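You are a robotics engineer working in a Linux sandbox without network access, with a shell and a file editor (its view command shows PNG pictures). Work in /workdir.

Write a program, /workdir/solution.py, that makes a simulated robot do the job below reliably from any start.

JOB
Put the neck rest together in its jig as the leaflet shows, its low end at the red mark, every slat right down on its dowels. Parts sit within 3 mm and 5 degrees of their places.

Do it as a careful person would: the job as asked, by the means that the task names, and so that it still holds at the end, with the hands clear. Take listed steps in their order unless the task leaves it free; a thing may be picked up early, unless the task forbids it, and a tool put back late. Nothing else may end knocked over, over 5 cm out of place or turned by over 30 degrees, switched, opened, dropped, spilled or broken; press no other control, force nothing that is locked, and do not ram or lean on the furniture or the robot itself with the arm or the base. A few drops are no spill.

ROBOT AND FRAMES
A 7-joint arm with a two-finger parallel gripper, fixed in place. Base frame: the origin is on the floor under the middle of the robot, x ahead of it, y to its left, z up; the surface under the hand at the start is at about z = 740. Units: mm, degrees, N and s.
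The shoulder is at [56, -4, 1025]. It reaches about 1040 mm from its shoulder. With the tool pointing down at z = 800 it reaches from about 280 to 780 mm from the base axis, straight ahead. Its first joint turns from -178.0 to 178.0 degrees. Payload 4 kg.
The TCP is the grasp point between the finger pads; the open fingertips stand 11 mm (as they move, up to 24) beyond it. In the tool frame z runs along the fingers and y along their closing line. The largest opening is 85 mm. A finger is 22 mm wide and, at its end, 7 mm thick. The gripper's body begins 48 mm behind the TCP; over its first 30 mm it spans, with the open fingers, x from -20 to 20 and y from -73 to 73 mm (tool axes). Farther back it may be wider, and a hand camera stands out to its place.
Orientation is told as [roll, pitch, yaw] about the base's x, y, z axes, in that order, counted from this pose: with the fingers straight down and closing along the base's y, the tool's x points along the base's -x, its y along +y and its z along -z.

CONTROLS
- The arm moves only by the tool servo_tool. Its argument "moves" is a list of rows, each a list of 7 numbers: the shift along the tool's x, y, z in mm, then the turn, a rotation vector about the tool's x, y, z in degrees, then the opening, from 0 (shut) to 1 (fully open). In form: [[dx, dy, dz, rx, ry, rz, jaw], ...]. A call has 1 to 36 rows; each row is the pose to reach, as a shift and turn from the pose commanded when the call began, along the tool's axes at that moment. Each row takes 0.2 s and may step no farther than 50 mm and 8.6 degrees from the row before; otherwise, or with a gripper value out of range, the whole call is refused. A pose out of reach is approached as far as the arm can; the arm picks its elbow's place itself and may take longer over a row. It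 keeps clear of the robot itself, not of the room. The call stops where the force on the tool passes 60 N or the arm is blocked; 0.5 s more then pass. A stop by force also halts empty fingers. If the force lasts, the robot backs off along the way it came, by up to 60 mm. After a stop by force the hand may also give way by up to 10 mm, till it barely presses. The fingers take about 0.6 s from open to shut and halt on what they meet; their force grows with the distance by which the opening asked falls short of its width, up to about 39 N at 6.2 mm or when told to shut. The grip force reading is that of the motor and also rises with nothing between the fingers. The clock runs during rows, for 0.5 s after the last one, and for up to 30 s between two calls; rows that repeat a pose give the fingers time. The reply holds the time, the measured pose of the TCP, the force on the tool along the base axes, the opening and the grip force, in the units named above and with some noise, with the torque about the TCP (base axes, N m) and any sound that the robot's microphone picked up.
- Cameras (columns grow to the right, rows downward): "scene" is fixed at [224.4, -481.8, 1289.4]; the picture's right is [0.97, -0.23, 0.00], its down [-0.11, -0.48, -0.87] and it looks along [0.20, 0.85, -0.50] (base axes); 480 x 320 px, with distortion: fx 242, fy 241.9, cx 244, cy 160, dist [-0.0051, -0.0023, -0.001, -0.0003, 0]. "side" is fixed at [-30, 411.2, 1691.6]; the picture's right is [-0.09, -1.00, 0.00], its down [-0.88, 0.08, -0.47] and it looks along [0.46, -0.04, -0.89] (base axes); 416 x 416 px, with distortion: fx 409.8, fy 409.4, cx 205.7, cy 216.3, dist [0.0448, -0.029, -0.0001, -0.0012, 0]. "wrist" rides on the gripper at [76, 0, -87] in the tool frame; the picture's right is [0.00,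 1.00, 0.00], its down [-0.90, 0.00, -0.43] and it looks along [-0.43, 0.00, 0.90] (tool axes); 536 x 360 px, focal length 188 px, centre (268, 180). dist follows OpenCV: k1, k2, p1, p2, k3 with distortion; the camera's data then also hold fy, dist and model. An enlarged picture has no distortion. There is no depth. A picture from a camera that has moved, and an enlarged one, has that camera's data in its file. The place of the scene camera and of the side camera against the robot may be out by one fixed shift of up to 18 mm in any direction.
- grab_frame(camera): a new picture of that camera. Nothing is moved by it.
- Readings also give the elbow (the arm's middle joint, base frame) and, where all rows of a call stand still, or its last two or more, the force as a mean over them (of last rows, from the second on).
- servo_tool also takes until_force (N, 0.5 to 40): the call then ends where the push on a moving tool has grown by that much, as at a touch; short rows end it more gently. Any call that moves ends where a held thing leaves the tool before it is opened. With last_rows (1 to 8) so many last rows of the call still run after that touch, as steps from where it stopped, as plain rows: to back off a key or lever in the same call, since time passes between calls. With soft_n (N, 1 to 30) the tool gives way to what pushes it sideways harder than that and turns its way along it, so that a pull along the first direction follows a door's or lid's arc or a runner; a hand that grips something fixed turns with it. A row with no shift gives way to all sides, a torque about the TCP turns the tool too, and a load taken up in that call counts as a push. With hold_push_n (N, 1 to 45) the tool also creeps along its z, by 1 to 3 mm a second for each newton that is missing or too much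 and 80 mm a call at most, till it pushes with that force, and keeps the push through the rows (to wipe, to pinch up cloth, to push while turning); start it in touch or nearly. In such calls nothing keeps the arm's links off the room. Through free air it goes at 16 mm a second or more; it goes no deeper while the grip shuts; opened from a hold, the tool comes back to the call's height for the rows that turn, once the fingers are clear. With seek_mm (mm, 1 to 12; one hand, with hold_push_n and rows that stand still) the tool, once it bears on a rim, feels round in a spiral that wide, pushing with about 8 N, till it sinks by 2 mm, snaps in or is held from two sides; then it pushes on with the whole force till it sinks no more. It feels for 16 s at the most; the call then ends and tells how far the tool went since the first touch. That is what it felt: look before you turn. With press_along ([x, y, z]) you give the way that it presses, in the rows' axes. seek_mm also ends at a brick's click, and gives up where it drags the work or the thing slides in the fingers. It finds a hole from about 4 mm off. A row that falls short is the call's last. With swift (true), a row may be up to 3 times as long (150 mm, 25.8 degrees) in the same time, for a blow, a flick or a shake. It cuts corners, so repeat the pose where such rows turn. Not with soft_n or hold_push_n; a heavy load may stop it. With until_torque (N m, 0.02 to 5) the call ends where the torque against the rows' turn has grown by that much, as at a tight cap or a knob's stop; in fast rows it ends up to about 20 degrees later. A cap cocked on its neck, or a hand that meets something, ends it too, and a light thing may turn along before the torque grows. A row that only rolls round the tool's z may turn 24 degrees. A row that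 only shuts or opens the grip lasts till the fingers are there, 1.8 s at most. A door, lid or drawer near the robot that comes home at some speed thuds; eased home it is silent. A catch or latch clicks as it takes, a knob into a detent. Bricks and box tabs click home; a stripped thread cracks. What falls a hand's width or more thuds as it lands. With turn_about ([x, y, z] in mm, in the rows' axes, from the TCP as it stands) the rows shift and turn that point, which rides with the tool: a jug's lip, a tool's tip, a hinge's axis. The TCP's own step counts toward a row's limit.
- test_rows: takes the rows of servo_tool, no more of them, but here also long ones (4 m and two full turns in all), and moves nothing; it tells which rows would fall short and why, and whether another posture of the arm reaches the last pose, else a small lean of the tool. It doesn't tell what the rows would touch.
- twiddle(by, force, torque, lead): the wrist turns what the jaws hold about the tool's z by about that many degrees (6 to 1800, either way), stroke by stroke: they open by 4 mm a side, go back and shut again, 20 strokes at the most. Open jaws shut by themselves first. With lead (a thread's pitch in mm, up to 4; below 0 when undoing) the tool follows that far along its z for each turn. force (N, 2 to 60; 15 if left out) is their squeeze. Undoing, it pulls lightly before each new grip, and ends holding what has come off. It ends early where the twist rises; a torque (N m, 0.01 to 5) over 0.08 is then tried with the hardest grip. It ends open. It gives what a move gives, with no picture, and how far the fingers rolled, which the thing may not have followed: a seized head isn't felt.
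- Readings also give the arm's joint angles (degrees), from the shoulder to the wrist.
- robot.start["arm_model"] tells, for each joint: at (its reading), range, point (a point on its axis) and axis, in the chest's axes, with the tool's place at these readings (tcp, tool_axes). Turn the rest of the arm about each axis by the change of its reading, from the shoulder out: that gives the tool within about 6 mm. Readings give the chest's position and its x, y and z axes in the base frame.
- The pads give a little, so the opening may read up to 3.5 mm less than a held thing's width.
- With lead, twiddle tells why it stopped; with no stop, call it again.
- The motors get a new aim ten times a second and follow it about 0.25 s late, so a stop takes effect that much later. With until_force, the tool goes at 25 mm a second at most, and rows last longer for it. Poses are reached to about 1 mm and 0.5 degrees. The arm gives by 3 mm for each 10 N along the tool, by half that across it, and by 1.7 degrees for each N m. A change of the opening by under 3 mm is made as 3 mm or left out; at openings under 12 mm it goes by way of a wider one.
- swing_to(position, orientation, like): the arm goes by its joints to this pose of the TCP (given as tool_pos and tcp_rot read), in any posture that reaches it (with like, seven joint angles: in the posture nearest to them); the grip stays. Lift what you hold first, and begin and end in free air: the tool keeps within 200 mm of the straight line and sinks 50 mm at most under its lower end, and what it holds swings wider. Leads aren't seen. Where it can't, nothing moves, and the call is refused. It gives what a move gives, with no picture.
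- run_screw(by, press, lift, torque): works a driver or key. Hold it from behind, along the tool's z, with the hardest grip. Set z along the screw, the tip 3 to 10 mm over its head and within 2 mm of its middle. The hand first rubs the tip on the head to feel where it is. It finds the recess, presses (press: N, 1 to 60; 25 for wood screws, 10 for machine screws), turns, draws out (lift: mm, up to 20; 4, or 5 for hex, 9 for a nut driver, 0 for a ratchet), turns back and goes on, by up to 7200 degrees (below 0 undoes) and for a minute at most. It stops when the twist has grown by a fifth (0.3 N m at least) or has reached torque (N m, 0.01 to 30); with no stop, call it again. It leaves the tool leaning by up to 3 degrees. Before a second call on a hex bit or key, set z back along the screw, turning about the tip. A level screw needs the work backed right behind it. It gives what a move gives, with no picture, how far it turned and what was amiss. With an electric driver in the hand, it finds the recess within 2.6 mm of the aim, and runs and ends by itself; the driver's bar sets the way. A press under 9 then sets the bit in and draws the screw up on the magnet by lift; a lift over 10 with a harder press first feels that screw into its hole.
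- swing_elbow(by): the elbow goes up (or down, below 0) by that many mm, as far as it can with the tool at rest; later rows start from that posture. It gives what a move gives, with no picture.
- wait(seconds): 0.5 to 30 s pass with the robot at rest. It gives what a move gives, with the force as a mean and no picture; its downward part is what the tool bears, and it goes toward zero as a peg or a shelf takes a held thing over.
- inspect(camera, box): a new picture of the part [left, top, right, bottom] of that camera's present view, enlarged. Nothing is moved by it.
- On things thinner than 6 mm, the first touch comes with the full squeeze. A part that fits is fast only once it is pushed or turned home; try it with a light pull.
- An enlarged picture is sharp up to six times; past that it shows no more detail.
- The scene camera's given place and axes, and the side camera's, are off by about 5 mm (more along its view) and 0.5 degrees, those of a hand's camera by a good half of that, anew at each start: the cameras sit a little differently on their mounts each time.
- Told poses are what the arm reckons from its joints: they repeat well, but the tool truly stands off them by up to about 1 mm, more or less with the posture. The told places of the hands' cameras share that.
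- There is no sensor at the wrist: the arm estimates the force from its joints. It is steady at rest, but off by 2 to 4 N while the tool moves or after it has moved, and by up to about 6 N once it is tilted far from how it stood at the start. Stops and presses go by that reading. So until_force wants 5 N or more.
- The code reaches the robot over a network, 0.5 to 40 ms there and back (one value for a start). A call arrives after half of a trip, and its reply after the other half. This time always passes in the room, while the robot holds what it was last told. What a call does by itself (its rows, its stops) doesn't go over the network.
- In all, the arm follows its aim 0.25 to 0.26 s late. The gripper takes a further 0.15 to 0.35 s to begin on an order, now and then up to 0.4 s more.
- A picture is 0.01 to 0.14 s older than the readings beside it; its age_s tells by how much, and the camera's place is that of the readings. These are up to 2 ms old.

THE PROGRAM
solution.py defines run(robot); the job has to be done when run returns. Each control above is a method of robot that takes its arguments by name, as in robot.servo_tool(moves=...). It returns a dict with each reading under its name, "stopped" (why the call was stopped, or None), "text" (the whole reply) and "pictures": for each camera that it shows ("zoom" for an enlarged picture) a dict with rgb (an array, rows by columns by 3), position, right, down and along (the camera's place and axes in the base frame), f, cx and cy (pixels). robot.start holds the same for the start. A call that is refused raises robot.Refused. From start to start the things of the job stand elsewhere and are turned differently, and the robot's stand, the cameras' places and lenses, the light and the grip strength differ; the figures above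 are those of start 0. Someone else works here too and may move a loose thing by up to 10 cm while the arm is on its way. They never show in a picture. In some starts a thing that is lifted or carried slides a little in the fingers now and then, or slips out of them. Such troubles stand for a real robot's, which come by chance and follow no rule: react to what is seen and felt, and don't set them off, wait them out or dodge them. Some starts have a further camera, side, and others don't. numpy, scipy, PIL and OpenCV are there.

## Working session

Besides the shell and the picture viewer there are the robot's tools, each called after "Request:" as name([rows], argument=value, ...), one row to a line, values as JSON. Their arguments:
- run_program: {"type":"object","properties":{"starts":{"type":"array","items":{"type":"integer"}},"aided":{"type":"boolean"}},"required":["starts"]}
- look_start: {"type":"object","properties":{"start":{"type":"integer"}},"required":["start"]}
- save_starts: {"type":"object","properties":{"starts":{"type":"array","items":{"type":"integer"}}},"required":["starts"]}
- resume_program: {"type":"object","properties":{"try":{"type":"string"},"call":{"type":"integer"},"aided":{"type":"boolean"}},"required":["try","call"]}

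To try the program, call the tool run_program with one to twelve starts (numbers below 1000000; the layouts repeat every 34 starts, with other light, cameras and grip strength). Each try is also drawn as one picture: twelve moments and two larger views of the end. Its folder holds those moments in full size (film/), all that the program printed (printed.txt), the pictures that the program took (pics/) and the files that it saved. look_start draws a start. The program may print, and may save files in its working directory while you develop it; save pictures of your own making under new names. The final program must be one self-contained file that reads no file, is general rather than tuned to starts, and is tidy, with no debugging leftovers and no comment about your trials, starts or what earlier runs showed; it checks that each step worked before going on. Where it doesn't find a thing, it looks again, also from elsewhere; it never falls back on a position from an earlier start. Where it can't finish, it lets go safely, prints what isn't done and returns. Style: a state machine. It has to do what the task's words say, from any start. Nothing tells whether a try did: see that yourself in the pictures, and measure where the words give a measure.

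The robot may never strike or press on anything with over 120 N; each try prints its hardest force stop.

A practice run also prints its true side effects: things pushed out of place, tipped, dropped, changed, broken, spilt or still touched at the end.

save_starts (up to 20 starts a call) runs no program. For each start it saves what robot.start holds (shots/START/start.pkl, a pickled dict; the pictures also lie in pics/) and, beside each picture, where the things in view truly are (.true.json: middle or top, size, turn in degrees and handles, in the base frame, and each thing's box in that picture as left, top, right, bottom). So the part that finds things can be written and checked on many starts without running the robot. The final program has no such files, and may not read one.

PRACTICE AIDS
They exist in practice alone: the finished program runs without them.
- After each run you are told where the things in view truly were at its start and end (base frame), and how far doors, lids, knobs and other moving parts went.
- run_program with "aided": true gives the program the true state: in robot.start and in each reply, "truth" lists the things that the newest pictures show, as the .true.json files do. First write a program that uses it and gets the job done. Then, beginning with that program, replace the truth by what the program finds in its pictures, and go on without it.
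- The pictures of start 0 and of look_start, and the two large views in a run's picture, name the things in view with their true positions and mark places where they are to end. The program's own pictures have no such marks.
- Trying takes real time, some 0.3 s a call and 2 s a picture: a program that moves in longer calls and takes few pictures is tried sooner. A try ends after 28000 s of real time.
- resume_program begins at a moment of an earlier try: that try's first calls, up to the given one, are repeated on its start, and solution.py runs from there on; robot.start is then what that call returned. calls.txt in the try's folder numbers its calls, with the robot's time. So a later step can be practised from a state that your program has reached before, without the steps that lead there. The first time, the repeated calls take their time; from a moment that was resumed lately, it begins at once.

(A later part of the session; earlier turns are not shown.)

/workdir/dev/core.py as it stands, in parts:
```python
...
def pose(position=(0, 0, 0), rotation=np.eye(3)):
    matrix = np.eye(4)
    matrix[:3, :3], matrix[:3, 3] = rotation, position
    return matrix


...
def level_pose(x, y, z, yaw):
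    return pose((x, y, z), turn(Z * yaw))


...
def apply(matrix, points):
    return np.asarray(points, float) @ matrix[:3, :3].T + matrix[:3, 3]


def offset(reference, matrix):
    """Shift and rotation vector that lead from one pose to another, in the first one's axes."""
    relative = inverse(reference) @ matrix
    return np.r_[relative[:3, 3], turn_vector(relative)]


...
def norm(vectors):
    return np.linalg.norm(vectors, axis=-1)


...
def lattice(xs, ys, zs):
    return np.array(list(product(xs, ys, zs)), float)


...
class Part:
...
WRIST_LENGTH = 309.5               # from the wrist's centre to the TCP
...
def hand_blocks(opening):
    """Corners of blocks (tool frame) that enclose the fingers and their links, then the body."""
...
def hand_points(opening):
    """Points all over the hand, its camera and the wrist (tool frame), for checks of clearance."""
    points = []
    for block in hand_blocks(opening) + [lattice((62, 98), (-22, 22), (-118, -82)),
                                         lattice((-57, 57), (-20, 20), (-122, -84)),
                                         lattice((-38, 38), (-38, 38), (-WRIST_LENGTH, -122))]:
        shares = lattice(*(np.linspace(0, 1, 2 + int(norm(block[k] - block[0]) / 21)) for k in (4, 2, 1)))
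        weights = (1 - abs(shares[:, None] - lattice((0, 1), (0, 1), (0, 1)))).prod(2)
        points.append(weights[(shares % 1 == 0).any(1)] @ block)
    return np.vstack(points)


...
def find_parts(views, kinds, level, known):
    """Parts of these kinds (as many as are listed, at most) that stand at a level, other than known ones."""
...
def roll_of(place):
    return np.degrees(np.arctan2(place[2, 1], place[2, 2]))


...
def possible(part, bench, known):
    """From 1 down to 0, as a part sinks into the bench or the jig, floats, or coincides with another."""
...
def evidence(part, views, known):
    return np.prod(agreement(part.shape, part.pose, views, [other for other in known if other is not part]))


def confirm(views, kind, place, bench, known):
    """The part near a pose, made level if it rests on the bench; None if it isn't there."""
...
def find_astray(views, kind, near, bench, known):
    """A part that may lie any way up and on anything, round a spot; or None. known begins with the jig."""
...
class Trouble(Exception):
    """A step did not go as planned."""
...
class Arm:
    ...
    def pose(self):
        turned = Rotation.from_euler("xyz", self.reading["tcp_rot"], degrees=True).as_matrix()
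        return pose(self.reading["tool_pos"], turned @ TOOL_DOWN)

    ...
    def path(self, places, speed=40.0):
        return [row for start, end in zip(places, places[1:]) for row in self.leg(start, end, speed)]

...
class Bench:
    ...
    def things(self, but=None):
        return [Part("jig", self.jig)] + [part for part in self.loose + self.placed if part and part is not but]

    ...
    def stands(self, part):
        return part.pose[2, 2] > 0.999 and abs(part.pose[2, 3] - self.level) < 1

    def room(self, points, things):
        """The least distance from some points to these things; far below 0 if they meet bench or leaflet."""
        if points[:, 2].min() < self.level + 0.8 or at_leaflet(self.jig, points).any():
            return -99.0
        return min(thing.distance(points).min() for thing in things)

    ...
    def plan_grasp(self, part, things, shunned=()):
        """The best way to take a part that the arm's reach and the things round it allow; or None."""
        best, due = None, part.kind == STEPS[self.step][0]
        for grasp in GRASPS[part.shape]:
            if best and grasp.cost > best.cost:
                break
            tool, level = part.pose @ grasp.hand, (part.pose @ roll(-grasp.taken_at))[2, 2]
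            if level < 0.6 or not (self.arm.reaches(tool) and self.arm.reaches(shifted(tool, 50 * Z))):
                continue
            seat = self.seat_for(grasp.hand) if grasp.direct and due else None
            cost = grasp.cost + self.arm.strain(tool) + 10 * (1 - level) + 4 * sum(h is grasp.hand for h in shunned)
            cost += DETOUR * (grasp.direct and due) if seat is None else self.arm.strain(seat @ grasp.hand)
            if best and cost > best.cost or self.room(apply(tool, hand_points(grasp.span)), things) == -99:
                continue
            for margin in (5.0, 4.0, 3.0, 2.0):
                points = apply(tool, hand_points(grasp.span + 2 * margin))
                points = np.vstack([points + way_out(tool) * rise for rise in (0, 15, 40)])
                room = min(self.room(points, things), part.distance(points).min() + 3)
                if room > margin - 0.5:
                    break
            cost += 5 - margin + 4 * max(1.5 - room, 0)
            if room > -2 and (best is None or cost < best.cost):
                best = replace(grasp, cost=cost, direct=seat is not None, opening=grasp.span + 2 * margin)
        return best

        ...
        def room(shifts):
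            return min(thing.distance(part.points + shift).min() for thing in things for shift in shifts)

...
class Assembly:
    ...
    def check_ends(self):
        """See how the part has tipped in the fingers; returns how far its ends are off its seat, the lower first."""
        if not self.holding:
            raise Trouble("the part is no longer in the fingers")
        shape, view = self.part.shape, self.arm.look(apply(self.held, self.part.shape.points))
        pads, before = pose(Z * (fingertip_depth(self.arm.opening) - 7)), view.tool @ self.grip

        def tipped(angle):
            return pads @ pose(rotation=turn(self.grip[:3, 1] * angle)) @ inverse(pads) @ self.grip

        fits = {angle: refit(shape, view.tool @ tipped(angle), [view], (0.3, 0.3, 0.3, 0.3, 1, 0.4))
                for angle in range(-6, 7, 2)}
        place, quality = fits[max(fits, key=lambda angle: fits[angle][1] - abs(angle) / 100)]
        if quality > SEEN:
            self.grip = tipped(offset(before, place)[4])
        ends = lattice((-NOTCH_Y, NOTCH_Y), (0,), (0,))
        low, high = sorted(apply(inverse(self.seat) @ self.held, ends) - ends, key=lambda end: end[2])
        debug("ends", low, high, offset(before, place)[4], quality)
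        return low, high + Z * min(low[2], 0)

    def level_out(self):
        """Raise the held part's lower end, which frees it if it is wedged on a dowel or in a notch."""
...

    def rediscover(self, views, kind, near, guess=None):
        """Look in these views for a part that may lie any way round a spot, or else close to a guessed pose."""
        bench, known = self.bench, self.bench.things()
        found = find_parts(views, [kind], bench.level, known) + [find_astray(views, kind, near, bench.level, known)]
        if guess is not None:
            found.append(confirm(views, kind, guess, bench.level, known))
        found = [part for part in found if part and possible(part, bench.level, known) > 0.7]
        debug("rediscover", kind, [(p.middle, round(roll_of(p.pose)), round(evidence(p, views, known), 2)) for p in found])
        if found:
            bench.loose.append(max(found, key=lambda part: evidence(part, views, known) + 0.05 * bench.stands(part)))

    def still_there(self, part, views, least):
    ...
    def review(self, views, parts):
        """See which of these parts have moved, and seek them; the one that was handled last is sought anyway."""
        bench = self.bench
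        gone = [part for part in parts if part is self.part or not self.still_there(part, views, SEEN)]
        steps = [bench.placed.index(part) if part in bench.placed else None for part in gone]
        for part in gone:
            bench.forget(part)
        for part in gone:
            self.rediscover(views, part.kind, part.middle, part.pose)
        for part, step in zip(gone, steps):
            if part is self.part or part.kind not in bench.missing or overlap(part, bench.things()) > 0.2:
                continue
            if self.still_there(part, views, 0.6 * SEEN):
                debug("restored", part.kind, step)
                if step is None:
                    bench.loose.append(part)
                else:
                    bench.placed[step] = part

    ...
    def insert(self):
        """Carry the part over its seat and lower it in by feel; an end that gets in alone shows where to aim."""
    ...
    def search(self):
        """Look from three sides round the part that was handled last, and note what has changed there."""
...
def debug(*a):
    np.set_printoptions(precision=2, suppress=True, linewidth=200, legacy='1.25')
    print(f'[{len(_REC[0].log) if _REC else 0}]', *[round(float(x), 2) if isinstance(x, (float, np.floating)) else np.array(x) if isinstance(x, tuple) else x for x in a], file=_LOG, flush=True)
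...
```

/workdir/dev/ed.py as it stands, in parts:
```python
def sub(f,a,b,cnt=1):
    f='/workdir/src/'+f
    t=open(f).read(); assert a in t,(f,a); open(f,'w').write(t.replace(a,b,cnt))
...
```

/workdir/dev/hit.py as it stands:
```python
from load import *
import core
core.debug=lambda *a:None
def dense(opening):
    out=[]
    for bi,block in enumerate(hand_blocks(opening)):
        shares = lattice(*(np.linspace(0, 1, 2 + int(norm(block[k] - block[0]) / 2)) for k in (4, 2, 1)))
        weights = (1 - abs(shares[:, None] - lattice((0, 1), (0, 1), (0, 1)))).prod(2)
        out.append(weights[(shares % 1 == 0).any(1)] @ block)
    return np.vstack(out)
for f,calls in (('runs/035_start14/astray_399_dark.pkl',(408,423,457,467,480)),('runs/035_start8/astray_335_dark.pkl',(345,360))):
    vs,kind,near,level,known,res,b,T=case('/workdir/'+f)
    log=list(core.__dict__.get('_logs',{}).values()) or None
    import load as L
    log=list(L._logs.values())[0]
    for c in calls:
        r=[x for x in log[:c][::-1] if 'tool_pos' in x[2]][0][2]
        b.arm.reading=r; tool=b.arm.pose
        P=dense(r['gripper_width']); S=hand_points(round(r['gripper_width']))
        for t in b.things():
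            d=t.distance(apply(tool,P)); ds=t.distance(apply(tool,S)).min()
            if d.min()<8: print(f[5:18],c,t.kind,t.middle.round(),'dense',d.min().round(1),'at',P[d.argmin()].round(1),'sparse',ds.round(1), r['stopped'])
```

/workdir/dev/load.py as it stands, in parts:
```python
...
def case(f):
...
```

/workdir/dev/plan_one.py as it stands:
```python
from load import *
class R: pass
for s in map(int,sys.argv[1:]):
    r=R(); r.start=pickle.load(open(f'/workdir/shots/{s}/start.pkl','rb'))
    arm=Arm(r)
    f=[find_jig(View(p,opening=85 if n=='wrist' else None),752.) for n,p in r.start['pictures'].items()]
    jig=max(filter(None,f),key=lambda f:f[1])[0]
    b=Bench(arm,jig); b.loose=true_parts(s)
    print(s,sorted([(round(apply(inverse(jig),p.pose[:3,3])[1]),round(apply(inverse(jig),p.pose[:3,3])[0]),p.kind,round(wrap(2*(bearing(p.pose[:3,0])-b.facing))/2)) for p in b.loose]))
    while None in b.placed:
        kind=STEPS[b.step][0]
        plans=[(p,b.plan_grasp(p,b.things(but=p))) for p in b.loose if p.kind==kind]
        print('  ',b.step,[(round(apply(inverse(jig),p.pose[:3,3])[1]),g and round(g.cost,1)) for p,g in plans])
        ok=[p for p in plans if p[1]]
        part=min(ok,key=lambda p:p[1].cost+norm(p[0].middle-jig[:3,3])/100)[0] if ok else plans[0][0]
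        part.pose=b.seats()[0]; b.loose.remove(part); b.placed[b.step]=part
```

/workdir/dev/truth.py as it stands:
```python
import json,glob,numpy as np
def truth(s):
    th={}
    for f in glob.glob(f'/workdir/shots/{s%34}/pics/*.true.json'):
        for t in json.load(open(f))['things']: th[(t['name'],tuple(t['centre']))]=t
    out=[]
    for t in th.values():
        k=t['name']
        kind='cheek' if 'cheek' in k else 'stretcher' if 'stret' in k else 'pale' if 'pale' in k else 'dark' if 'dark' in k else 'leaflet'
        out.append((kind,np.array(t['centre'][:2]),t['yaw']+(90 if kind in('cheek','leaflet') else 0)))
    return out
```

```bash
cd /workdir; sed -n '/^\[5[12][0-9]\]/,/^\[74[0-9]\]/p' runs/035_start25/debug.txt | cut -c1-230 | head -150
```

```text
[512] pressed 1.03
[514] elbow [54.5, 32.4, 62.1, 126.9, -32.0, 16.7, -67.1] [29.2, 22.5, 24.7, 126.0, 41.3, 18.8, -139.7]
[516] in place pale [ 0.76 -0.84  0.34 -0.   -0.07 -0.17] 0.39
[516] == step 9 dark [504.32 289.99 739.4 ] roll -0.0 hand [-7.26  0.   27.75] [ 0.31 -0.   -0.95] 39.0 2.38 True 0 0
[518] approach [-0.96  0.19  0.   -0.    0.    0.17] 0.52 [35.3, 27.8, -12.0, 105.6, 30.6, 38.6, -69.1]
[520] approach [-0.66  0.18 -0.   -0.    0.   -0.04] 0.4 [37.5, 40.4, -4.4, 105.1, 36.4, 25.5, -73.4]
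[525] down [ 0.1  -0.22 -0.44 -0.13  0.2  -0.21] 40.0
[526] shut 28.8 31.4 [-0.03 -0.22 -0.69 -0.13  0.2  -0.21]
[527] taken [ 0.8   0.87 -0.   -0.    0.   -0.02] 0.6
[527] HELD dark [502.79 290.96 746.8 ] -0.69 0.0
[527]    truth dark drilled slat in part [0.21 0.04 1.2 ] in tool [ 0.58 -0.04 -1.08] 0.0 0
[527] slide [ 0. -0. -0.]
[528] route 8.0 2.0 21 25
[530] FORCED DROP 10 10 36.8 [459.1  208.74 815.48]
[530] TROUBLE insert forced drop time: 1463.8 | tool_pos: [451.6, 209.4, 844.0] | tcp_rot: [-1.6, 17.9, 165.4] | contact_force: [0.0, 2.0, -1.1] | mean force: [-0.04, 2.0, -1.03] | moment: [-0.29, 0.16, -0.59] | gripper_width: 36.
[537] in place pale [-0.88  0.02 -0.    0.    0.   -0.18] 0.13
[537] in place pale [-1.31  0.73 -0.   -0.    0.    0.46] 0.13
[537] in place pale [-0.9  -0.05  0.    0.    0.   -0.07] 0.16
[537]    confirm 0.53 0.64 0.16
[537] astray dark [0.17 0.16 0.15 0.14 0.14 0.13]
[537]    confirm 0.19 0.17 0.0
[537] rediscover dark [(array([441.92, 224.32, 746.9 ]), 0, 0.13)]
[537]    confirm 0.44 0.5 1.0
[537] astray pale [456.57 -47.92 829.39] 90.04 77.56 0.22 [0.18 0.14 0.12 0.11 0.1  0.1 ]
[537]    flat 0.22 0.21 7.98
[537]    confirm 0.48 0.43 0.0
[537] rediscover pale [(array([463.89, -47.86, 831.  ]), 78, 0.22)]
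[537] survey [('dark', [-35.0, 274.0, -12.0]), ('pale', [-19.0, 2.0, 78.0])] []
[537] == step 9 dark [441.92 224.32 739.4 ] roll 0.0 hand [ 7.26 -0.   27.75] [-0.31  0.   -0.95] 39.0 4.31 True 0 0
[537] route 7.0 0.0 18 21
[539] approach [-14.68  -0.64   0.     0.    -0.     0.3 ] 0.42 [62.7, 18.2, 24.1, 122.9, 10.2, 27.2, -50.9]
[541] approach [ 1.12  1.01  0.   -0.    0.    0.9 ] 0.17 [50.6, 35.1, 17.9, 121.0, 4.7, 11.0, -43.2]
[543] down [-0.37 -0.29 -0.49 -0.09 -0.3  -0.03] 40.0
[544] shut 28.8 31.9 [-0.09 -0.29 -0.71  0.01 -0.3  -0.03]
[545] taken [-1.56  2.23  0.   -0.    0.    1.01] 0.18
[545] HELD dark [456.69 221.14 747.17] -179.47 0.0
[545]    truth dark drilled slat in part [ 7.66 -2.93 15.84] in tool [ -2.54  -2.79 -17.43] 0.0 0
[545] slide [-0.  0. -0.]
[548] in hand [-0.01 -0.3   1.42] 0.19 [ 4.86 -0.96  5.1  -0.04  3.89  0.11] 0.65 28.8
[548] HELD dark [543.91 -44.46 880.71] 89.22 12.82
[548]    truth dark drilled slat in part [ 1.64 -1.49 11.38] in tool [  1.09  -1.43 -11.45] -91.0 12
[553] insert True [-0.47 -0.54 12.74  0.23  0.22  0.08] [-0.2, -2.0, 0.7] [32.3, 34.1, 42.5, 106.8, -15.1, 35.3, -78.7]
[554] ends [-2.58 -0.35 -2.  ] [-0.44 -0.74 27.17] 8.17 0.61
[555] jiggled [-4.77  3.5   7.53 -0.21  9.7   0.77] [-0.2, 0.9, 0.1] stopped in row 6: it sank and bears again, or is held from two sides; the commanded pose is now the measured one
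[556] ends [ -7.61   4.78 -14.42] [-2.71  2.21 29.46] 2.98 0.6
[558] jiggled [-1.14  1.98  5.66 -0.17 12.61  1.04] [0.4, 0.4, -3.4] None
[559] ends [ -6.14   3.7  -23.69] [ 2.72  0.24 35.05] 4.47 0.59
[564] pressed 7.76
[566] pressed again 9.14
[567] TROUBLE press the part is not right down in its place time: 1575.9 | tool_pos: [534.0, -48.0, 902.2] | tcp_rot: [-12.2, 15.5, 86.7] | contact_force: [-1.6, -2.4, -5.7] | mean force: [-1.3, -2.43, -5.5] | moment: [-0.02, 0.13
[570] elbow [40.4, 26.2, 50.3, 106.1, -8.0, 43.3, -82.3] [22.9, 21.6, 24.6, 105.4, 9.9, 43.5, -99.3]
[576] in place pale [-0.27 -0.52  0.21 -0.    0.13  0.31] 0.33
[576] in place pale [-0.49  0.26 -1.24  0.01 -0.27 -0.06] 0.08
[576] in place pale [-1.59  0.1  -0.72 -0.02  0.66  0.15] 0.06
[576] in place pale [ 0.83 -0.5   2.41 -0.03  0.86  0.19] 0.08
[576] in place pale [-0.45  0.39 -1.83 -0.01  0.23  0.05] 0.19
[576] in place pale [-0.78  0.31  0.09  0.   -0.08  0.29] 0.44
[576] in place dark [ 0.69 -0.56  0.1   0.    0.02  0.13] 0.43
[576]    confirm 0.6 0.63 1.0
[576] astray dark [547.25 -48.9  856.04] 87.96 -12.74 0.38 [0.41 0.41 0.4  0.39 0.37 0.37]
[576]    confirm 0.39 0.43 1.0
[576] rediscover dark [(array([545.63, -47.8 , 863.28]), -13, 0.38)]
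[576]    confirm 0.86 0.6 1.0
[576] astray pale [459.91 -49.36 790.92] -89.97 54.68 0.51 [0.26 0.25 0.2  0.18 0.16 0.14]
[576]    confirm 0.77 0.28 0.0
[576] rediscover pale [(array([453.79, -49.39, 795.25]), 55, 0.51)]
[576] survey [('dark', [72.0, 1.0, 105.0]), ('pale', [-16.0, 0.0, 40.0])] []
[576] == step 9 dark [547.25 -48.9  856.04] roll -12.74 hand [ 7.26 -0.   31.25] [-0.31  0.   -0.95] 39.0 4.53 True 0 0
[576] route 16.0 0.0 33 37
[579] approach [-0.51 -0.4  -0.17 -0.04 -0.06  0.27] 0.5 [44.3, 21.9, 31.3, 98.6, 20.2, 59.4, -117.8]
[581] approach [-0.   -0.55 -0.13  0.01  0.01 -0.07] 0.47 [35.8, 30.7, 32.1, 106.2, 19.4, 40.8, -115.7]
[584] down [-0.31 -0.69 -0.02  0.41 -0.07 -0.04] 40.0
[585] shut 29.1 32.4 [-0.23 -0.28  0.03  0.22  0.07  0.11]
[586] taken [ 0.31  2.71  0.66 -0.33 -0.51  2.24] 0.58
[586] HELD dark [543.07 -48.24 863.07] 90.58 15.09
[586]    truth dark drilled slat in part [-0.08 -4.27  1.03] in tool [ 0.24 -4.27 -1.01] -92.0 13
[587] slide [ 0.  0. -0.]
[590] in hand [ 0.04 -0.65  2.83] 0.12 [-1.2  -0.95  5.05 -0.05  1.48 -0.44] 0.52 29.1
[590] HELD dark [546.71 -49.38 882.78] 88.38 12.92
[590]    truth dark drilled slat in part [ 1.52 -2.32 -4.39] in tool [-2.81 -2.28  3.72] -95.0 12
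[595] insert False [-0.09 -1.03  9.92 -0.17 -0.21 -0.14] [3.0, -0.7, 34.3] [23.0, 31.5, 24.1, 105.7, 9.1, 35.2, -104.1]
[596] ends [-0.1  -0.78  9.54] [-0.08 -1.28 10.3 ] 0.11 0.04
[598] TROUBLE insert a move fell short time: 1658.8 | tool_pos: [537.7, -40.4, 873.8] | tcp_rot: [-10.6, 16.6, 85.7] | contact_force: [1.3, -1.2, -1.1] | mean force: [1.49, -1.43, -1.18] | moment: [0.28, -0.29, 0.0] | gripper_widt
[606] in place pale [-1.76 -1.55  0.63  0.   -0.   -0.  ] 0.26
[606] in place pale [-1.27 -1.23  0.5  -0.    0.    0.01] 0.45
[606] in place pale [ 1.04  1.19  0.34  0.   -0.01  0.02] 0.48
[606] in place dark [-0.97 -1.25  0.22  0.    0.    0.  ] 0.42
[606]    confirm 0.65 0.61 1.0
[606] astray dark [544.52 -46.43 857.59] 86.21 -20.52 0.4 [0.44 0.44 0.41 0.4  0.4  0.3 ]
[606]    confirm 0.37 0.42 1.0
[606] rediscover dark [(array([541.98, -45.1 , 864.52]), -21, 0.4)]
[606] survey [('pale', [-16.0, 0.0, 40.0]), ('dark', [69.0, 4.0, 106.0])] []
[606] == step 9 dark [544.52 -46.43 857.59] roll -20.52 hand [-7.26  0.   31.25] [ 0.31 -0.   -0.95] 39.0 5.05 True 0 0
[608] approach [-0.45 -0.84 -0.4   0.06  0.12 -0.31] 0.45 [-26.4, 13.1, -11.4, 111.2, -15.9, 39.8, 117.4]
[610] approach [ 0.03 -0.15 -0.05 -0.02 -0.04  0.12] 0.48 [-24.3, 21.3, -13.0, 114.1, -16.0, 27.9, 116.9]
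[612] down [-0.27  0.73 -0.24  0.41 -0.06 -0.06] 38.7
[613] shut 29.6 32.3 [-0.24  0.71 -0.46  0.29 -0.1   0.04]
[614] taken [ 0.35 -0.81 -0.24 -0.08 -0.16  0.43] 0.5
[614] HELD dark [543.32 -45.86 864.42] 86.44 22.58
[614]    truth dark drilled slat in part [ 0.56 -0.24  1.72] in tool [ 1.06  0.23 -1.47] -93.0 18
[615] slide [ 0.  0. -0.]
[616] route 16.0 0.0 43 46
[619] in hand [ 0.    0.04 -7.81] 0.15 [ 3.   -0.55 -8.16  0.13 -5.61  0.16] 0.65 29.1
[619] HELD dark [544.83 -52.38 866.66] -91.47 13.04
[619]    truth dark drilled slat in part [-1.46  0.12  9.7 ] in tool [ 0.62 -0.14 -9.79] 89.0 13
[622] insert True [-1.68  0.17 13.13 -0.06  0.23  0.09] [-1.6, -0.9, 1.0] [36.6, 32.9, 49.4, 107.6, -22.1, 38.0, -70.9]
[623] ends [1.89 0.   2.19] [ 0.58  0.34 25.08] -6.81 0.5
[625] jiggled [ 2.61 -2.64 10.16  0.38 -7.53  0.07] [2.0, 0.1, -2.3] None
[626] ends [ 4.77 -2.7  -6.03] [ 2.06 -2.58 26.8 ] -1.93 0.41
[629] ends [ 2.57 -2.1  29.3 ] [ 2.56 -1.54 30.58] -0.06 0.4
[631] insert True [ 1.58 -2.82 13.53 -0.03  0.29 -0.09] [0.6, -1.3, 1.6] [24.5, 29.4, 41.2, 107.7, -28.7, 40.0, -59.7]
[632] ends [ 3.72 -2.67  6.65] [ 3.21 -2.97 20.98] -4.4 0.19
[633] jiggled [ 3.77 -1.28  8.44  0.03 -5.53  0.01] [0.0, -0.6, 2.2] stopped in row 6: it sank and bears again, or is held from two sides; the commanded pose is now the measured one
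[634] ends [ 7.33 -1.3  -8.79] [ 4.15 -1.27 26.7 ] -4.7 0.27
[637] ends [ 3.13 -2.16 27.58] [ 3.09 -0.85 31.7 ] -0.75 0.21
[641] insert True [ 2.8  -1.34 12.31  0.11 -0.21  0.15] [-1.6, -0.5, 1.7] [12.0, 29.1, 33.8, 106.1, -37.0, 44.9, -47.3]
[642] ends [ 2.8  -1.62 11.96] [ 2.8  -1.07 12.67] -0.87 0.12
[644] jiggled [-1.02 -7.24  5.86 -0.09 -0.33 -3.78] [0.8, -1.0, -3.9] None
[645] ends [-0.8  -0.65  5.28] [ -1.24 -13.83   6.43] -0.64 0.08
[647] ends [ 0.67 -1.85 28.52] [ 0.65  0.36 29.96] 0.15 0.11
[651] insert False [ 0.37  0.73 10.42  0.    0.38  0.04] [-4.4, 0.0, 3.8] [10.8, 29.3, 32.3, 105.6, -36.9, 45.1, -47.6]
[652] ends [0.36 0.8  9.75] [ 0.37  0.65 11.09] 2.21 0.14
[657] pressed 22.89
[659] pressed again 24.35
[660] TROUBLE press the part is not right down in its place time: 1799.6 | tool_pos: [536.2, -50.0, 917.7] | tcp_rot: [-12.3, -6.9, 89.9] | contact_force: [-0.4, -0.8, -0.8] | mean force: [-0.46, -0.79, -0.82] | moment: [0.22, 0.0
[662] elbow [14.4, 21.7, 36.2, 102.7, -29.1, 53.1, -55.7] [2.5, 20.0, 19.6, 102.2, -21.4, 50.5, -62.9]
[668] in place pale [-0.19 -0.37  0.15 -0.   -0.15 -0.36] 0.34
[668] in place pale [-0.15 -0.27  0.11 -0.   -0.16 -0.38] 0.48
[668] in place pale [-0.07  0.19  0.05  0.    0.12 -0.41] 0.48
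[668] in place dark [-0.07 -0.27  0.05  0.   -0.08 -0.46] 0.43
[668] in place pale [-0.76 -0.56  0.04  0.   -0.02 -0.36] 0.48
[668]    confirm 0.6 0.64 1.0
[668] astray dark [548.52 -48.7  858.12] 87.9 -9.11 0.39 [0.42 0.42 0.42 0.42 0.42 0.41]
[668]    confirm 0.46 0.42 1.0
[668] rediscover dark [(array([547.37, -47.47, 865.43]), -9, 0.39), (array([551.18, -48.62, 843.92]), 9, 0.19)]
[668] survey [('pale', [-16.0, 0.0, 40.0]), ('dark', [73.0, 1.0, 107.0])] []
[668] == step 9 dark [548.52 -48.7  858.12] roll -9.11 hand [-4.74 -0.   27.75] [-0.31  0.   -0.95] 39.0 4.71 True 0 0
[668] route 14.0 0.0 29 35
[671] approach [ 0.34 -0.5  -0.02 -0.01 -0.01  0.04] 0.52 [44.7, 26.2, 37.1, 93.2, 14.3, 63.3, -110.2]
[672] elbow [44.7, 26.2, 37.1, 93.2, 14.3, 63.3, -110.2] [38.8, 24.9, 28.1, 93.0, 18.8, 64.3, -114.3]
[674] approach [ 0.54  1.18  0.28 -0.09 -0.09  0.55] 0.47 [31.5, 31.9, 28.9, 101.5, 18.8, 46.7, -112.2]
[676] down [ 0.25  0.53  0.74 -0.03  0.06 -0.14] 40.0
[677] shut 29.1 32.1 [ 0.3   0.48  0.43 -0.08  0.07 -0.05]
[678] taken [-0.85  0.39 -0.08  0.05  0.05 -0.31] 0.58
[678] HELD dark [545.72 -47.33 865.62] 88.2 12.96
[678]    truth dark drilled slat in part [ 0.27 -0.33  0.38] in tool [-0.14 -0.33 -0.45] 88.0 11
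[679] slide [ 0.  0. -0.]
[682] in hand [ 0.01 -1.35  2.25] 0.19 [-1.49 -0.38 -0.67 -0.09  7.52  1.18] 0.57 29.1
[682] HELD dark [546.06 -49.53 876.41] 88.94 14.28
[682]    truth dark drilled slat in part [ 0.58  0.14 -0.31] in tool [-0.62  0.15  0.2 ] 88.0 14
```

```bash
cd /workdir; cat > dev/q.py <<'E'
import glob,re,sys,numpy as np
A1=[];A2=[];T=[];H=[];L=[]
for d in sorted(sum((glob.glob(a) for a in sys.argv[1:]),[])):
    try: ls=open(d+'/debug.txt').read().split('\n')
    except: continue
    k=0;kind=None
    for l in ls:
        if m:=re.search(r'== step (\d+) (\w+)',l): k=0;kind=m[2]
        elif m:=re.search(r'^\[(\d+)\] approach \[.*?\] (\S+)',l):
            (A1 if k==0 else A2).append((float(m[2]),d[5:],m[1],kind)); k+=1
        elif m:=re.search(r'^\[(\d+)\] taken \[.*?\] (\S+)',l): T.append((float(m[2]),d[5:],m[1],kind))
        elif m:=re.search(r'^\[(\d+)\] ends \[(.*?)\] \[(.*?)\]',l): L.append((float(m[2].split()[2]),float(m[3].split()[2]),d[5:],m[1],kind))
for n,a in (('A1',A1),('A2',A2),('T',T),('low',L)):
    a.sort(); print(n,len(a),np.percentile([x[0] for x in a],[1,5,25,50]).round(2)); print('   ',a[:14])
E
python3 dev/q.py 'runs/03[0-4]*' 'runs/02[5-9]*'
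```

```text
A1 649 [0.21 0.28 0.37 0.45]
    [(0.06, '027_start5', '571', 'cheek'), (0.14, '027_start5', '437', 'cheek'), (0.15, '029_start10', '269', 'cheek'), (0.16, '027_start5', '722', 'pale'), (0.17, '027_start5', '216', 'dark'), (0.18, '027_start10', '1309', 'cheek'), (0.21, '029_start10', '221', 'cheek'), (0.22, '027_start5', '602', 'cheek'), (0.23, '027_start10', '1036', 'cheek'), (0.24, '027_start10', '1291', 'cheek'), (0.24, '027_start10', '688', 'cheek'), (0.24, '029_start10', '172', 'cheek'), (0.24, '033_start108', '72', 'stretcher'), (0.24, '033_start111', '33', 'stretcher')]
A2 647 [0.01 0.24 0.35 0.45]
    [(0.0, '027_start5', '218', 'dark'), (0.0, '027_start5', '264', 'dark'), (0.0, '030_start16', '165', 'pale'), (0.0, '032_start36', '58', 'stretcher'), (0.0, '032_start82', '112', 'pale'), (0.01, '030_start13', '55', 'stretcher'), (0.01, '030_start21', '138', 'dark'), (0.01, '033_start104', '196', 'pale'), (0.01, '033_start107', '34', 'stretcher'), (0.01, '034_start113', '35', 'stretcher'), (0.02, '033_start102', '34', 'stretcher'), (0.02, '034_start123', '148', 'cheek'), (0.03, '029_start10', '34', 'stretcher'), (0.03, '033_start105', '195', 'pale')]
T 632 [0.17 0.27 0.4  0.64]
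    [(0.0, '027_start5', '268', 'dark'), (0.08, '027_start5', '371', 'cheek'), (0.14, '029_start10', '178', 'cheek'), (0.14, '033_start102', '272', 'dark'), (0.16, '027_start10', '1316', 'cheek'), (0.16, '029_start10', '275', 'cheek'), (0.16, '033_start107', '51', 'stretcher'), (0.18, '027_start10', '1345', 'cheek'), (0.18, '027_start10', '828', 'cheek'), (0.19, '029_start10', '227', 'cheek'), (0.19, '029_start10', '302', 'cheek'), (0.19, '032_start31', '77', 'stretcher'), (0.2, '027_start10', '1297', 'cheek'), (0.21, '027_start10', '1365', 'cheek')]
low 704 [-3.49 -1.79 -0.22  6.59]
    [(-4.95, 11.15, '028_start10', '153', 'stretcher'), (-4.67, 11.6, '028_start10', '103', 'stretcher'), (-4.22, 4.62, '028_start10', '570', 'dark'), (-3.99, -2.71, '028_start10', '385', 'dark'), (-3.86, 0.71, '029_start5', '212', 'dark'), (-3.74, -0.74, '033_start108', '136', 'cheek'), (-3.5, 8.77, '028_start10', '159', 'stretcher'), (-3.49, 9.56, '033_start102', '83', 'stretcher'), (-3.45, 0.17, '033_start102', '85', 'stretcher'), (-3.29, 0.15, '034_start121', '217', 'cheek'), (-3.21, -0.94, '033_start105', '145', 'cheek'), (-3.2, 1.94, '033_start102', '285', 'dark'), (-3.03, 1.77, '029_start5', '46', 'stretcher'), (-3.01, 2.16, '033_start108', '108', 'stretcher')]
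```

```bash
cd /workdir; cp -r src src_bak_035; cat dev/ed.py; python3 - <<'E'
import sys; sys.path.insert(0,'dev')
from ed import *
sub('b_geom.py','''    points = []
    for block in hand_blocks(opening) + [lattice((62, 98), (-22, 22), (-118, -82)),
                                         lattice((-57, 57), (-20, 20), (-122, -84)),
                                         lattice((-38, 38), (-38, 38), (-WRIST_LENGTH, -122))]:
        shares = lattice(*(np.linspace(0, 1, 2 + int(norm(block[k] - block[0]) / 21)) for k in (4, 2, 1)))
''','''    points = []
    for block in hand_blocks(opening) + [lattice((62, 98), (-22, 22), (-118, -82)),
                                         lattice((-57, 57), (-20, 20), (-122, -84)),
                                         lattice((-38, 38), (-38, 38), (-WRIST_LENGTH, -122))]:
        spacings = (21, 7 if block[:, 2].max() > -45 else 21, 21)    # closer up the slope of a finger's links
        shares = lattice(*(np.linspace(0, 1, 2 + int(norm(block[k] - block[0]) / spacing))
                           for k, spacing in zip((4, 2, 1), spacings)))
''')
sub('f_plan.py','''            cost += 5 - margin + 4 * max(1.5 - room, 0)
''','''            cost += 5 - margin + 4 * max(1.5 - room, 0) + 10 * max(-room, 0)
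''')
sub('g_job.py','''    def rediscover(self, views, kind, near, guess=None):
        """Look in these views for a part that may lie any way round a spot, or else close to a guessed pose."""
        bench, known = self.bench, self.bench.things()
        found = find_parts(views, [kind], bench.level, known) + [find_astray(views, kind, near, bench.level, known)]
        if guess is not None:
            found.append(confirm(views, kind, guess, bench.level, known))
        found = [part for part in found if part and possible(part, bench.level, known) > 0.7]
        debug("rediscover", kind, [(p.middle, round(roll_of(p.pose)), round(evidence(p, views, known), 2)) for p in found])
        if found:
            bench.loose.append(max(found, key=lambda part: evidence(part, views, known) + 0.05 * bench.stands(part)))
''','''    def rediscover(self, views, kind, near, guess=None, unseen=()):
        """Look in these views for a part that may lie any way round a spot, or else close to a guessed pose.

        It may also lie on parts that are unseen just because it covers them.
        """
        bench, known = self.bench, self.bench.things()
        found = find_parts(views, [kind], bench.level, known) + [find_astray(views, kind, near, bench.level, known)]
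        if guess is not None:
            found.append(confirm(views, kind, guess, bench.level, known))
        found = [part for part in found if part and possible(part, bench.level, known) > 0.7]
        if unseen:
            found += filter(None, [find_astray(views, kind, near, bench.level, known + unseen)])
        debug("rediscover", kind, [(p.middle, round(roll_of(p.pose)), round(evidence(p, views, known), 2)) for p in found])
        if found:
            bench.loose.append(max(found, key=lambda part: evidence(part, views, known) + 0.05 * bench.stands(part)))
''')
sub('g_job.py','''            self.rediscover(views, part.kind, part.middle, part.pose)
''','''            unseen = [other for other in gone if part is self.part and other is not part]
            self.rediscover(views, part.kind, part.middle, part.pose, unseen)
''')
sub('g_job.py','''        debug("ends", low, high, offset(before, place)[4], quality)
''','''        debug("ends", low, high, offset(before, place)[4], quality)
        if low[2] < -8:
            raise Trouble("something is in the way of the part")
''')
E
./mk.sh; python3 dev/hit.py; python3 - <<'E'
import sys; sys.path.insert(0,'/workdir/dev')
from core import *
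print(len(hand_points(33)),len(hand_points(85)),len(hand_points(0)))
E
```

```text
def sub(f,a,b,cnt=1):
    f='/workdir/src/'+f
    t=open(f).read(); assert a in t,(f,a); open(f,'w').write(t.replace(a,b,cnt))
def between(f,a,b,new):
    f='/workdir/src/'+f
    t=open(f).read(); i=t.index(a); j=t.index(b,i); open(f,'w').write(t[:i]+new+t[j:])
035_start14/a 408 pale [ 473. -100.  819.] dense -1.6 at [  9.4  52.  -32.3] sparse -0.1 stopped in row 3: the force on the tool changed by as much as was asked; the commanded pose now lies on the row's line, as far along as the tool got
035_start14/a 408 pale [ 510. -100.  834.] dense 5.5 at [ 17.   52.7 -33.9] sparse 5.5 stopped in row 3: the force on the tool changed by as much as was asked; the commanded pose now lies on the row's line, as far along as the tool got
035_start14/a 423 pale [ 510. -100.  834.] dense -3.5 at [  5.7  55.  -38.6] sparse -2.4 stopped in row 2: the force on the tool passed its limit at 71 N (the readings are from after the stop); the commanded pose is now the measured one
035_start14/a 457 pale [ 436. -100.  806.] dense -1.0 at [-17.   50.5 -29.2] sparse -0.9 stopped in row 3: the force on the tool changed by as much as was asked; the commanded pose now lies on the row's line, as far along as the tool got
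035_start14/a 457 pale [ 473. -100.  819.] dense -1.4 at [  0.   50.5 -29.2] sparse -0.9 stopped in row 3: the force on the tool changed by as much as was asked; the commanded pose now lies on the row's line, as far along as the tool got
035_start14/a 467 pale [ 510. -100.  834.] dense -1.7 at [ -3.8  55.7 -40.2] sparse -0.2 None
035_start14/a 480 pale [ 510. -100.  834.] dense -3.2 at [ -7.6  56.5 -41.7] sparse -2.1 stopped in row 3: the force on the tool passed its limit at 67 N (the readings are from after the stop); the commanded pose is now the measured one
035_start8/as 345 pale [436. -99. 806.] dense 5.5 at [-17.   48.8 -26. ] sparse 6.0 stopped in row 2: the force on the tool passed its limit at 62 N (the readings are from after the stop); the commanded pose is now the measured one
035_start8/as 345 pale [472. -99. 819.] dense -3.4 at [ 11.3  47.3 -22.9] sparse -1.5 stopped in row 2: the force on the tool passed its limit at 62 N (the readings are from after the stop); the commanded pose is now the measured one
035_start8/as 360 pale [472. -99. 819.] dense -2.6 at [  7.6  48.1 -24.5] sparse -0.4 stopped in row 2: the force on the tool passed its limit at 66 N (the readings are from after the stop); the commanded pose is now the measured one
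035_start8/as 360 pale [510. -99. 834.] dense 2.8 at [ 17.   42.5 -31.9] sparse 5.0 stopped in row 2: the force on the tool passed its limit at 66 N (the readings are from after the stop); the commanded pose is now the measured one
572 572 572
```

```bash
cd /workdir; python3 - <<'E'
import sys; sys.path.insert(0,'dev')
from ed import *
sub('b_geom.py','''        spacings = (21, 7 if block[:, 2].max() > -45 else 21, 21)    # closer up the slope of a finger's links
''','''        spacings = (9, 7, 21) if block[:, 2].max() > -45 else (21, 21, 21)    # closer on the fingers and their links
''')
E
./mk.sh; python3 dev/hit.py | cut -c1-110; cat > dev/t36.py <<'E'
from load import *
import core,time
core.debug=lambda *a:None
print(len(hand_points(33)))
for f in ('runs/035_start14/astray_399_dark.pkl','runs/035_start8/astray_335_dark.pkl'):
    vs,kind,near,level,known,res,b,T=case('/workdir/'+f)
    p=Part(kind,res); t=time.time(); g=b.plan_grasp(p,b.things()); print(f,g.hand[:3,3],g.hand[:3,2],g.cost,g.direct,g.opening,time.time()-t)
    pts=apply(p.pose@g.hand,hand_points(g.opening)); print('  room',b.room(pts,b.things()))
E
python3 dev/t36.py; cat dev/plan_all.py; time python3 dev/plan_all.py 2>&1 | tail -40
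```

```text
035_start14/a 408 pale [ 473. -100.  819.] dense -1.6 at [  9.4  52.  -32.3] sparse -0.5 stopped in row 3: the
035_start14/a 408 pale [ 510. -100.  834.] dense 5.5 at [ 17.   52.7 -33.9] sparse 5.5 stopped in row 3: the f
035_start14/a 423 pale [ 510. -100.  834.] dense -3.5 at [  5.7  55.  -38.6] sparse -2.4 stopped in row 2: the
035_start14/a 457 pale [ 436. -100.  806.] dense -1.0 at [-17.   50.5 -29.2] sparse -0.9 stopped in row 3: the
035_start14/a 457 pale [ 473. -100.  819.] dense -1.4 at [  0.   50.5 -29.2] sparse -0.9 stopped in row 3: the
035_start14/a 467 pale [ 510. -100.  834.] dense -1.7 at [ -3.8  55.7 -40.2] sparse -1.0 None
035_start14/a 480 pale [ 510. -100.  834.] dense -3.2 at [ -7.6  56.5 -41.7] sparse -2.1 stopped in row 3: the
035_start8/as 345 pale [436. -99. 806.] dense 5.5 at [-17.   48.8 -26. ] sparse 6.0 stopped in row 2: the forc
035_start8/as 345 pale [472. -99. 819.] dense -3.4 at [ 11.3  47.3 -22.9] sparse -3.2 stopped in row 2: the fo
035_start8/as 360 pale [472. -99. 819.] dense -2.6 at [  7.6  48.1 -24.5] sparse -2.4 stopped in row 2: the fo
035_start8/as 360 pale [510. -99. 834.] dense 2.8 at [ 17.   42.5 -31.9] sparse 5.0 stopped in row 2: the forc
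692
runs/035_start14/astray_399_dark.pkl [-59.18  -0.    25.87] [-0.03  0.   -1.  ] 25.874261731767323 False 39.0 0.9924755096435547
  room 4.665906050833087
runs/035_start8/astray_335_dark.pkl [-87.26   0.    31.25] [ 0.31 -0.   -0.95] 30.282006301387014 False 37.0 1.5293092727661133
  room 4.16674066820945
from load import *
import time,json
class R: pass
for s in range(34):
    r=R(); r.start=pickle.load(open(f'/workdir/shots/{s}/start.pkl','rb'))
    arm=Arm(r)
    f=[find_jig(View(p,opening=85 if n=='wrist' else None),752.) for n,p in r.start['pictures'].items()]
    jig=max(filter(None,f),key=lambda f:f[1])[0]
    b=Bench(arm,jig); b.loose=true_parts(s)
    t=time.time(); out=[]
    if len(b.loose)!=11: print(s,'parts',len(b.loose))
    # viewpoints
    for yaw,lean,d in CALIBRATION_VIEWS+((0,15,330),): arm.viewpoint(jig[:3,3],b.facing+yaw,lean,d)
    for sp in SURVEY:
        for x,y in sp:
            try: arm.viewpoint(apply(jig,(x,y,0)),b.facing,15,500)
            except Trouble: out.append(f'noview{x,y}')
    while None in b.placed:
        kind=STEPS[b.step][0]
        if kind=='cheek' and (h:=b.hemmed_in()):
            sp=b.free_spot(*h); out.append('room'+str(apply(inverse(jig),h[0].middle)[1].round())+str(apply(inverse(jig),sp[:3,3])[:2].round())+f'{wrap(bearing(sp[:3,0])-b.facing):.0f}'); h[0].pose=sp; continue
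        plans=[(p,b.plan_grasp(p,b.things(but=p))) for p in b.loose if p.kind==kind]
        if not plans: out.append('missing'); break
        ok=[p for p in plans if p[1]]
        if not ok: out.append('NONE'); part=plans[0][0]
        else:
            part,g=min(ok,key=lambda p:p[1].cost+min(norm(p[0].middle-jig[:3,3]),260)/8)
            lean=np.degrees(np.arccos(-g.hand[2,2]))
            out.append(f"{lean:.0f}/{g.cost:.0f}"+('' if g.direct else '*'))
            if not g.direct:
                sp=b.free_spot(part,g); out.append(str(apply(inverse(jig),sp[:3,3])[:2].round())+str(b.plan_grasp(Part(kind,sp),b.things(but=part)).direct))
        part.pose=b.seats()[0]; b.loose.remove(part); b.placed[b.step]=part
    print(s,round(norm((jig[:3,3]-arm.shoulder)[:2])),round(wrap(b.facing-arm.azimuth(jig))),' '.join(out),f'{time.time()-t:.1f}s')
0 533 12 18/1 10/3 18/1 18/2 18/2 18/2 18/2 18/2 18/2 18/2 25/4 0.7s
1 499 -26 18/5 18/2 18/3 48/34* [ -2. 180.]True 2/4 18/3 10/4 18/3 18/3 10/3 2/5 2.9s
2 490 4 10/3 18/3 18/2 18/3 10/10 18/2 18/4 18/2 18/2 18/2 18/2 5.4s
3 536 5 18/3 10/3 18/1 18/1 18/2 18/2 18/4 18/2 18/3 18/3 18/2 1.2s
4 526 -2 18/2 18/2 18/1 18/1 18/2 18/4 18/3 18/2 18/2 18/2 18/2 1.3s
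5 437 20 2/6 2/4 18/1 10/2 18/3 18/3 18/4 18/3 18/6 10/4 18/6 1.5s
6 589 8 18/2 18/2 18/1 18/0 18/2 18/2 18/2 18/2 18/4 18/2 48/13 1.8s
7 412 0 10/4 10/4 10/2 10/3 10/5 18/2 18/2 18/4 18/6 18/2 18/4 4.5s
8 426 9 10/7 2/5 10/2 10/2 18/4 18/2 18/2 18/3 18/5 10/4 25/8 2.2s
9 538 -6 18/2 18/2 18/2 25/5 18/3 18/2 18/2 18/2 18/3 18/2 18/2 2.1s
10 443 19 2/5 2/5 18/1 10/2 18/2 18/3 18/3 18/6 18/3 2/5 2/5 3.5s
11 579 10 18/2 18/2 18/1 18/0 18/3 18/2 18/2 18/5 18/2 18/2 40/7 2.8s
12 488 7 18/3 18/3 18/1 10/3 18/3 18/2 18/2 18/2 18/2 18/2 18/3 0.8s
13 536 -2 10/3 18/2 18/1 48/27* [-150.  118.]True 10/6 18/2 18/2 18/2 18/2 18/2 18/2 3.8s
14 424 15 2/6 10/7 18/3 10/3 18/3 18/3 18/3 18/3 18/3 18/2 10/3 3.0s
15 421 11 2/9 2/5 18/2 10/2 18/3 18/2 18/2 18/3 18/3 18/7 10/5 3.5s
16 479 -7 18/2 32/9 10/2 18/2 10/4 18/2 18/3 18/2 18/3 18/2 18/3 1.0s
17 581 2 18/2 18/2 18/1 32/15 18/2 18/2 18/3 18/2 18/2 18/2 25/7 0.8s
18 441 21 2/5 2/5 18/1 10/2 18/5 18/3 18/3 18/3 18/3 10/4 2/5 2.9s
19 483 8 10/3 10/3 18/1 10/3 18/3 18/2 18/2 18/2 18/3 18/2 25/4 0.9s
20 478 -2 18/3 18/3 10/2 18/2 10/3 18/2 18/2 18/2 18/5 18/2 18/2 1.8s
21 576 5 18/2 18/2 18/1 18/2 18/4 18/2 18/2 18/2 18/2 18/2 18/3 1.1s
22 483 0 10/4 18/3 18/2 18/2 10/4 18/2 18/3 18/2 18/2 18/2 18/2 1.0s
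23 477 6 10/3 10/4 18/2 10/2 10/3 18/2 18/2 18/2 18/2 18/2 10/3 0.9s
24 483 9 10/3 10/3 18/1 10/2 18/3 18/2 18/2 18/2 18/2 18/3 18/2 1.0s
25 429 9 18/5 10/6 room-172.0[ 15. 225.]0 10/3 10/2 18/3 18/2 10/5 18/2 18/3 18/2 10/3 4.0s
26 545 15 10/4 10/3 18/1 18/1 18/2 18/2 18/2 18/3 10/4 18/3 NONE 35.7s
27 596 -9 18/3 18/2 25/4 32/7 18/3 18/2 18/3 18/2 18/2 18/2 18/5 0.8s
28 479 -6 18/3 18/2 10/2 18/2 10/3 18/2 18/2 18/2 18/3 18/2 10/3 1.1s
29 485 0 18/3 18/3 18/2 18/2 10/3 18/2 18/3 18/2 18/3 18/4 18/2 1.5s
30 482 2 18/2 18/2 18/2 18/2 18/2 18/2 18/2 18/3 18/5 18/2 18/2 5.4s
31 579 5 18/3 18/3 18/1 18/1 18/2 18/2 18/2 18/2 18/2 18/2 18/4 0.7s
32 546 4 10/6 10/3 18/1 18/1 18/2 18/2 18/12 18/2 18/2 18/2 32/5 10.6s
33 428 12 2/5 2/7 18/2 10/3 18/3 18/2 18/3 18/3 18/3 10/4 18/3 1.2s
real	1m59.549s
user	1m57.299s
sys	0m1.010s
```

```bash
cd /workdir; ls -d runs/*start26 runs/*start60 runs/*start94 2>/dev/null; python3 dev/plan_one.py 26; for d in $(ls -d runs/*start26|tail -1); do grep -E "== step|jig \[|survey|TROUBLE" $d/debug.txt | cut -c1-220; done
```

```text
runs/017_start26
26 [(-442, -34, 'pale', -3), (-380, 63, 'dark', -4), (-288, 12, 'pale', -1), (-224, 58, 'pale', 0), (-156, 8, 'pale', 1), (186, -55, 'stretcher', -1), (252, 9, 'stretcher', 5), (307, -31, 'pale', 0), (363, -18, 'dark', 0), (415, 14, 'cheek', -1), (488, 9, 'cheek', -2)]
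   0 [(186, np.float64(3.7)), (252, np.float64(3.0))]
   1 [(186, np.float64(3.6))]
   2 [(415, np.float64(0.8)), (488, np.float64(1.0))]
   3 [(488, np.float64(1.3))]
   4 [(-156, np.float64(34.1)), (-224, np.float64(1.8)), (-288, np.float64(1.9)), (307, np.float64(3.1)), (-442, np.float64(2.0))]
   5 [(-380, np.float64(3.2)), (363, np.float64(2.4))]
   6 [(-156, None), (-288, np.float64(2.0)), (307, np.float64(3.7)), (-442, np.float64(2.1))]
   7 [(-156, None), (307, np.float64(3.7)), (-442, np.float64(2.7))]
   8 [(-156, None), (-442, np.float64(2.2))]
   9 [(-380, np.float64(3.3))]
   10 [(-156, None)]
[22] jig [513.27 299.76 752.  ] 45.0 [-0.59  0.27 -4.4   0.08  0.18  0.01] [0.68 0.67]
[32] survey [('pale', [-39.0, 286.0, -12.0]), ('dark', [-26.0, 342.0, -12.0]), ('stretcher', [-61.0, 165.0, -12.0]), ('stretcher', [2.0, 232.0, -12.0]), ('cheek', [5.0, 395.0, -12.0]), ('cheek', [-2.0, 468.0, -12.0]), ('
[32] == step 0 stretcher [353.4  373.55 740.  ] roll 0.0 hand [-4.19  0.   33.66] [ 0.17 -0.   -0.98] 22.0 5.71 True 0 0
[53] == step 1 stretcher [350.67 465.85 740.  ] roll -0.0 hand [-4.19  0.   33.66] [ 0.17 -0.   -0.98] 26.0 3.0 True 0 0
[76] == step 2 cheek [237.44 582.28 740.  ] roll 0.0 hand [17.6   0.   59.22] [ 0.31 -0.   -0.95] 30.0 0.8 True 0 0
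[93] == step 3 cheek [181.24 629.66 740.  ] roll 0.0 hand [17.6   0.   59.22] [ 0.31 -0.   -0.95] 30.0 1.14 True 0 0
[109] == step 4 pale [641.92 180.07 740.  ] roll -0.0 hand [-7.26  0.   27.75] [ 0.31 -0.   -0.95] 37.0 2.79 True 0 0
[132] == step 5 dark [252.58 523.43 740.  ] roll 0.0 hand [-7.26  0.   27.75] [ 0.31 -0.   -0.95] 39.0 2.45 True 0 0
[154] == step 6 pale [726.27 169.68 740.  ] roll 0.0 hand [-7.26  0.   27.75] [ 0.31 -0.   -0.95] 39.0 1.93 True 0 0
[174] == step 7 pale [739.92  91.24 740.  ] roll -0.0 hand [-7.26  0.   27.75] [ 0.31 -0.   -0.95] 39.0 2.26 True 0 0
[195] == step 8 pale [818.77 -48.21 740.  ] roll 0.0 hand [-7.26  0.   27.75] [ 0.31 -0.   -0.95] 39.0 2.22 True 0 0
[219] == step 9 dark [842.04  64.66 740.  ] roll -0.0 hand [-7.26  0.   27.75] [ 0.31 -0.   -0.95] 39.0 3.46 True 0 0
[241] == step 10 pale [283.  474.4 740. ] roll 0.0 hand [-4.08  0.   27.05] [ 0.17 -0.   -0.98] 39.0 3.26 True 0 0
[266] TROUBLE check_all a slat has left its place time: 485.4 | tool_pos: [526.7, 187.1, 1043.2] | tcp_rot: [0.2, 20.0, -85.1] | contact_force: [-1.5, 0.5, 1.0] | mean force: [-1.39, 0.58, 1.07] | moment: [-0.39, -0.07, 
```

```bash
cd /workdir; cat > dev/t37.py <<'E'
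from load import *
import core,time
vs,kind,near,level,known,res,b,T=case('/workdir/runs/035_start25/astray_537_dark.pkl')
vs,kind,near0,level,known0,res0,b0,T0=case('/workdir/runs/035_start25/astray_422_dark.pkl')
vs,kind,near,level,known,res,b,T=case('/workdir/runs/035_start25/astray_537_dark.pkl')
pales=[p for p in known0 if p.kind=='pale' and abs(p.pose[2,3]-level)<1]
print([p.middle for p in pales]); print([(t['name'],t['centre']) for t in T if 'slat' in t['name'] and t['centre'][2]<770][:2])
old=min(pales,key=lambda p:norm(p.middle-near))
class J(Assembly):
    def __init__(s): s.bench=b
j=J(); d=Part('dark',level_pose(459,208,808,-15)); j.part=d; b.loose+=[d,old]
j.review(vs,sorted(b.uncovered,key=lambda p:(p is not d,norm(p.middle-near))))
print([(p.kind,p.middle) for p in b.loose], b.missing)
E
python3 dev/t37.py
```

```text
[array([ 491.26, -354.72,  746.9 ]), array([ 473.15, -300.31,  746.9 ]), array([ 481.17, -522.15,  746.9 ]), array([509.17, 223.87, 746.9 ])]
[('pale drilled slat', [508.0, 228.0, 747.0]), ('dark drilled slat', [449.0, 226.0, 762.0])]
[0] in place pale [-0.87  0.2   0.    0.    0.   -0.11] 0.12
[0] in place pale [-1.32  0.68 -0.    0.    0.    0.43] 0.15
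[0] in place pale [-0.91 -0.06  0.   -0.    0.   -0.07] 0.14
[0]    confirm 0.47 0.48 0.42
[0] astray dark [0.18 0.17 0.17 0.16 0.16 0.15]
[0]    confirm 0.19 0.2 0.0
[0]    confirm 0.54 0.64 1.0
[0] astray dark [449.61 227.53 752.85] 178.44 -2.01 0.35 [0.35 0.34 0.34 0.34 0.32 0.31]
[0] rediscover dark [(array([441.93, 224.33, 746.9 ]), 0, 0.13), (array([449.59, 227.27, 760.35]), -2, 0.35)]
[0]    confirm 0.19 0.56 1.0
[0] astray pale [0.09 0.08 0.08 0.08 0.08 0.07]
[0]    flat 0.37 0.36 7.85
[0]    confirm 0.54 0.67 1.0
[0] rediscover pale [(array([508.62, 227.1 , 746.9 ]), 0, 0.36)]
[('dark', array([449.59, 227.27, 760.35])), ('pale', array([508.62, 227.1 , 746.9 ]))] []
```

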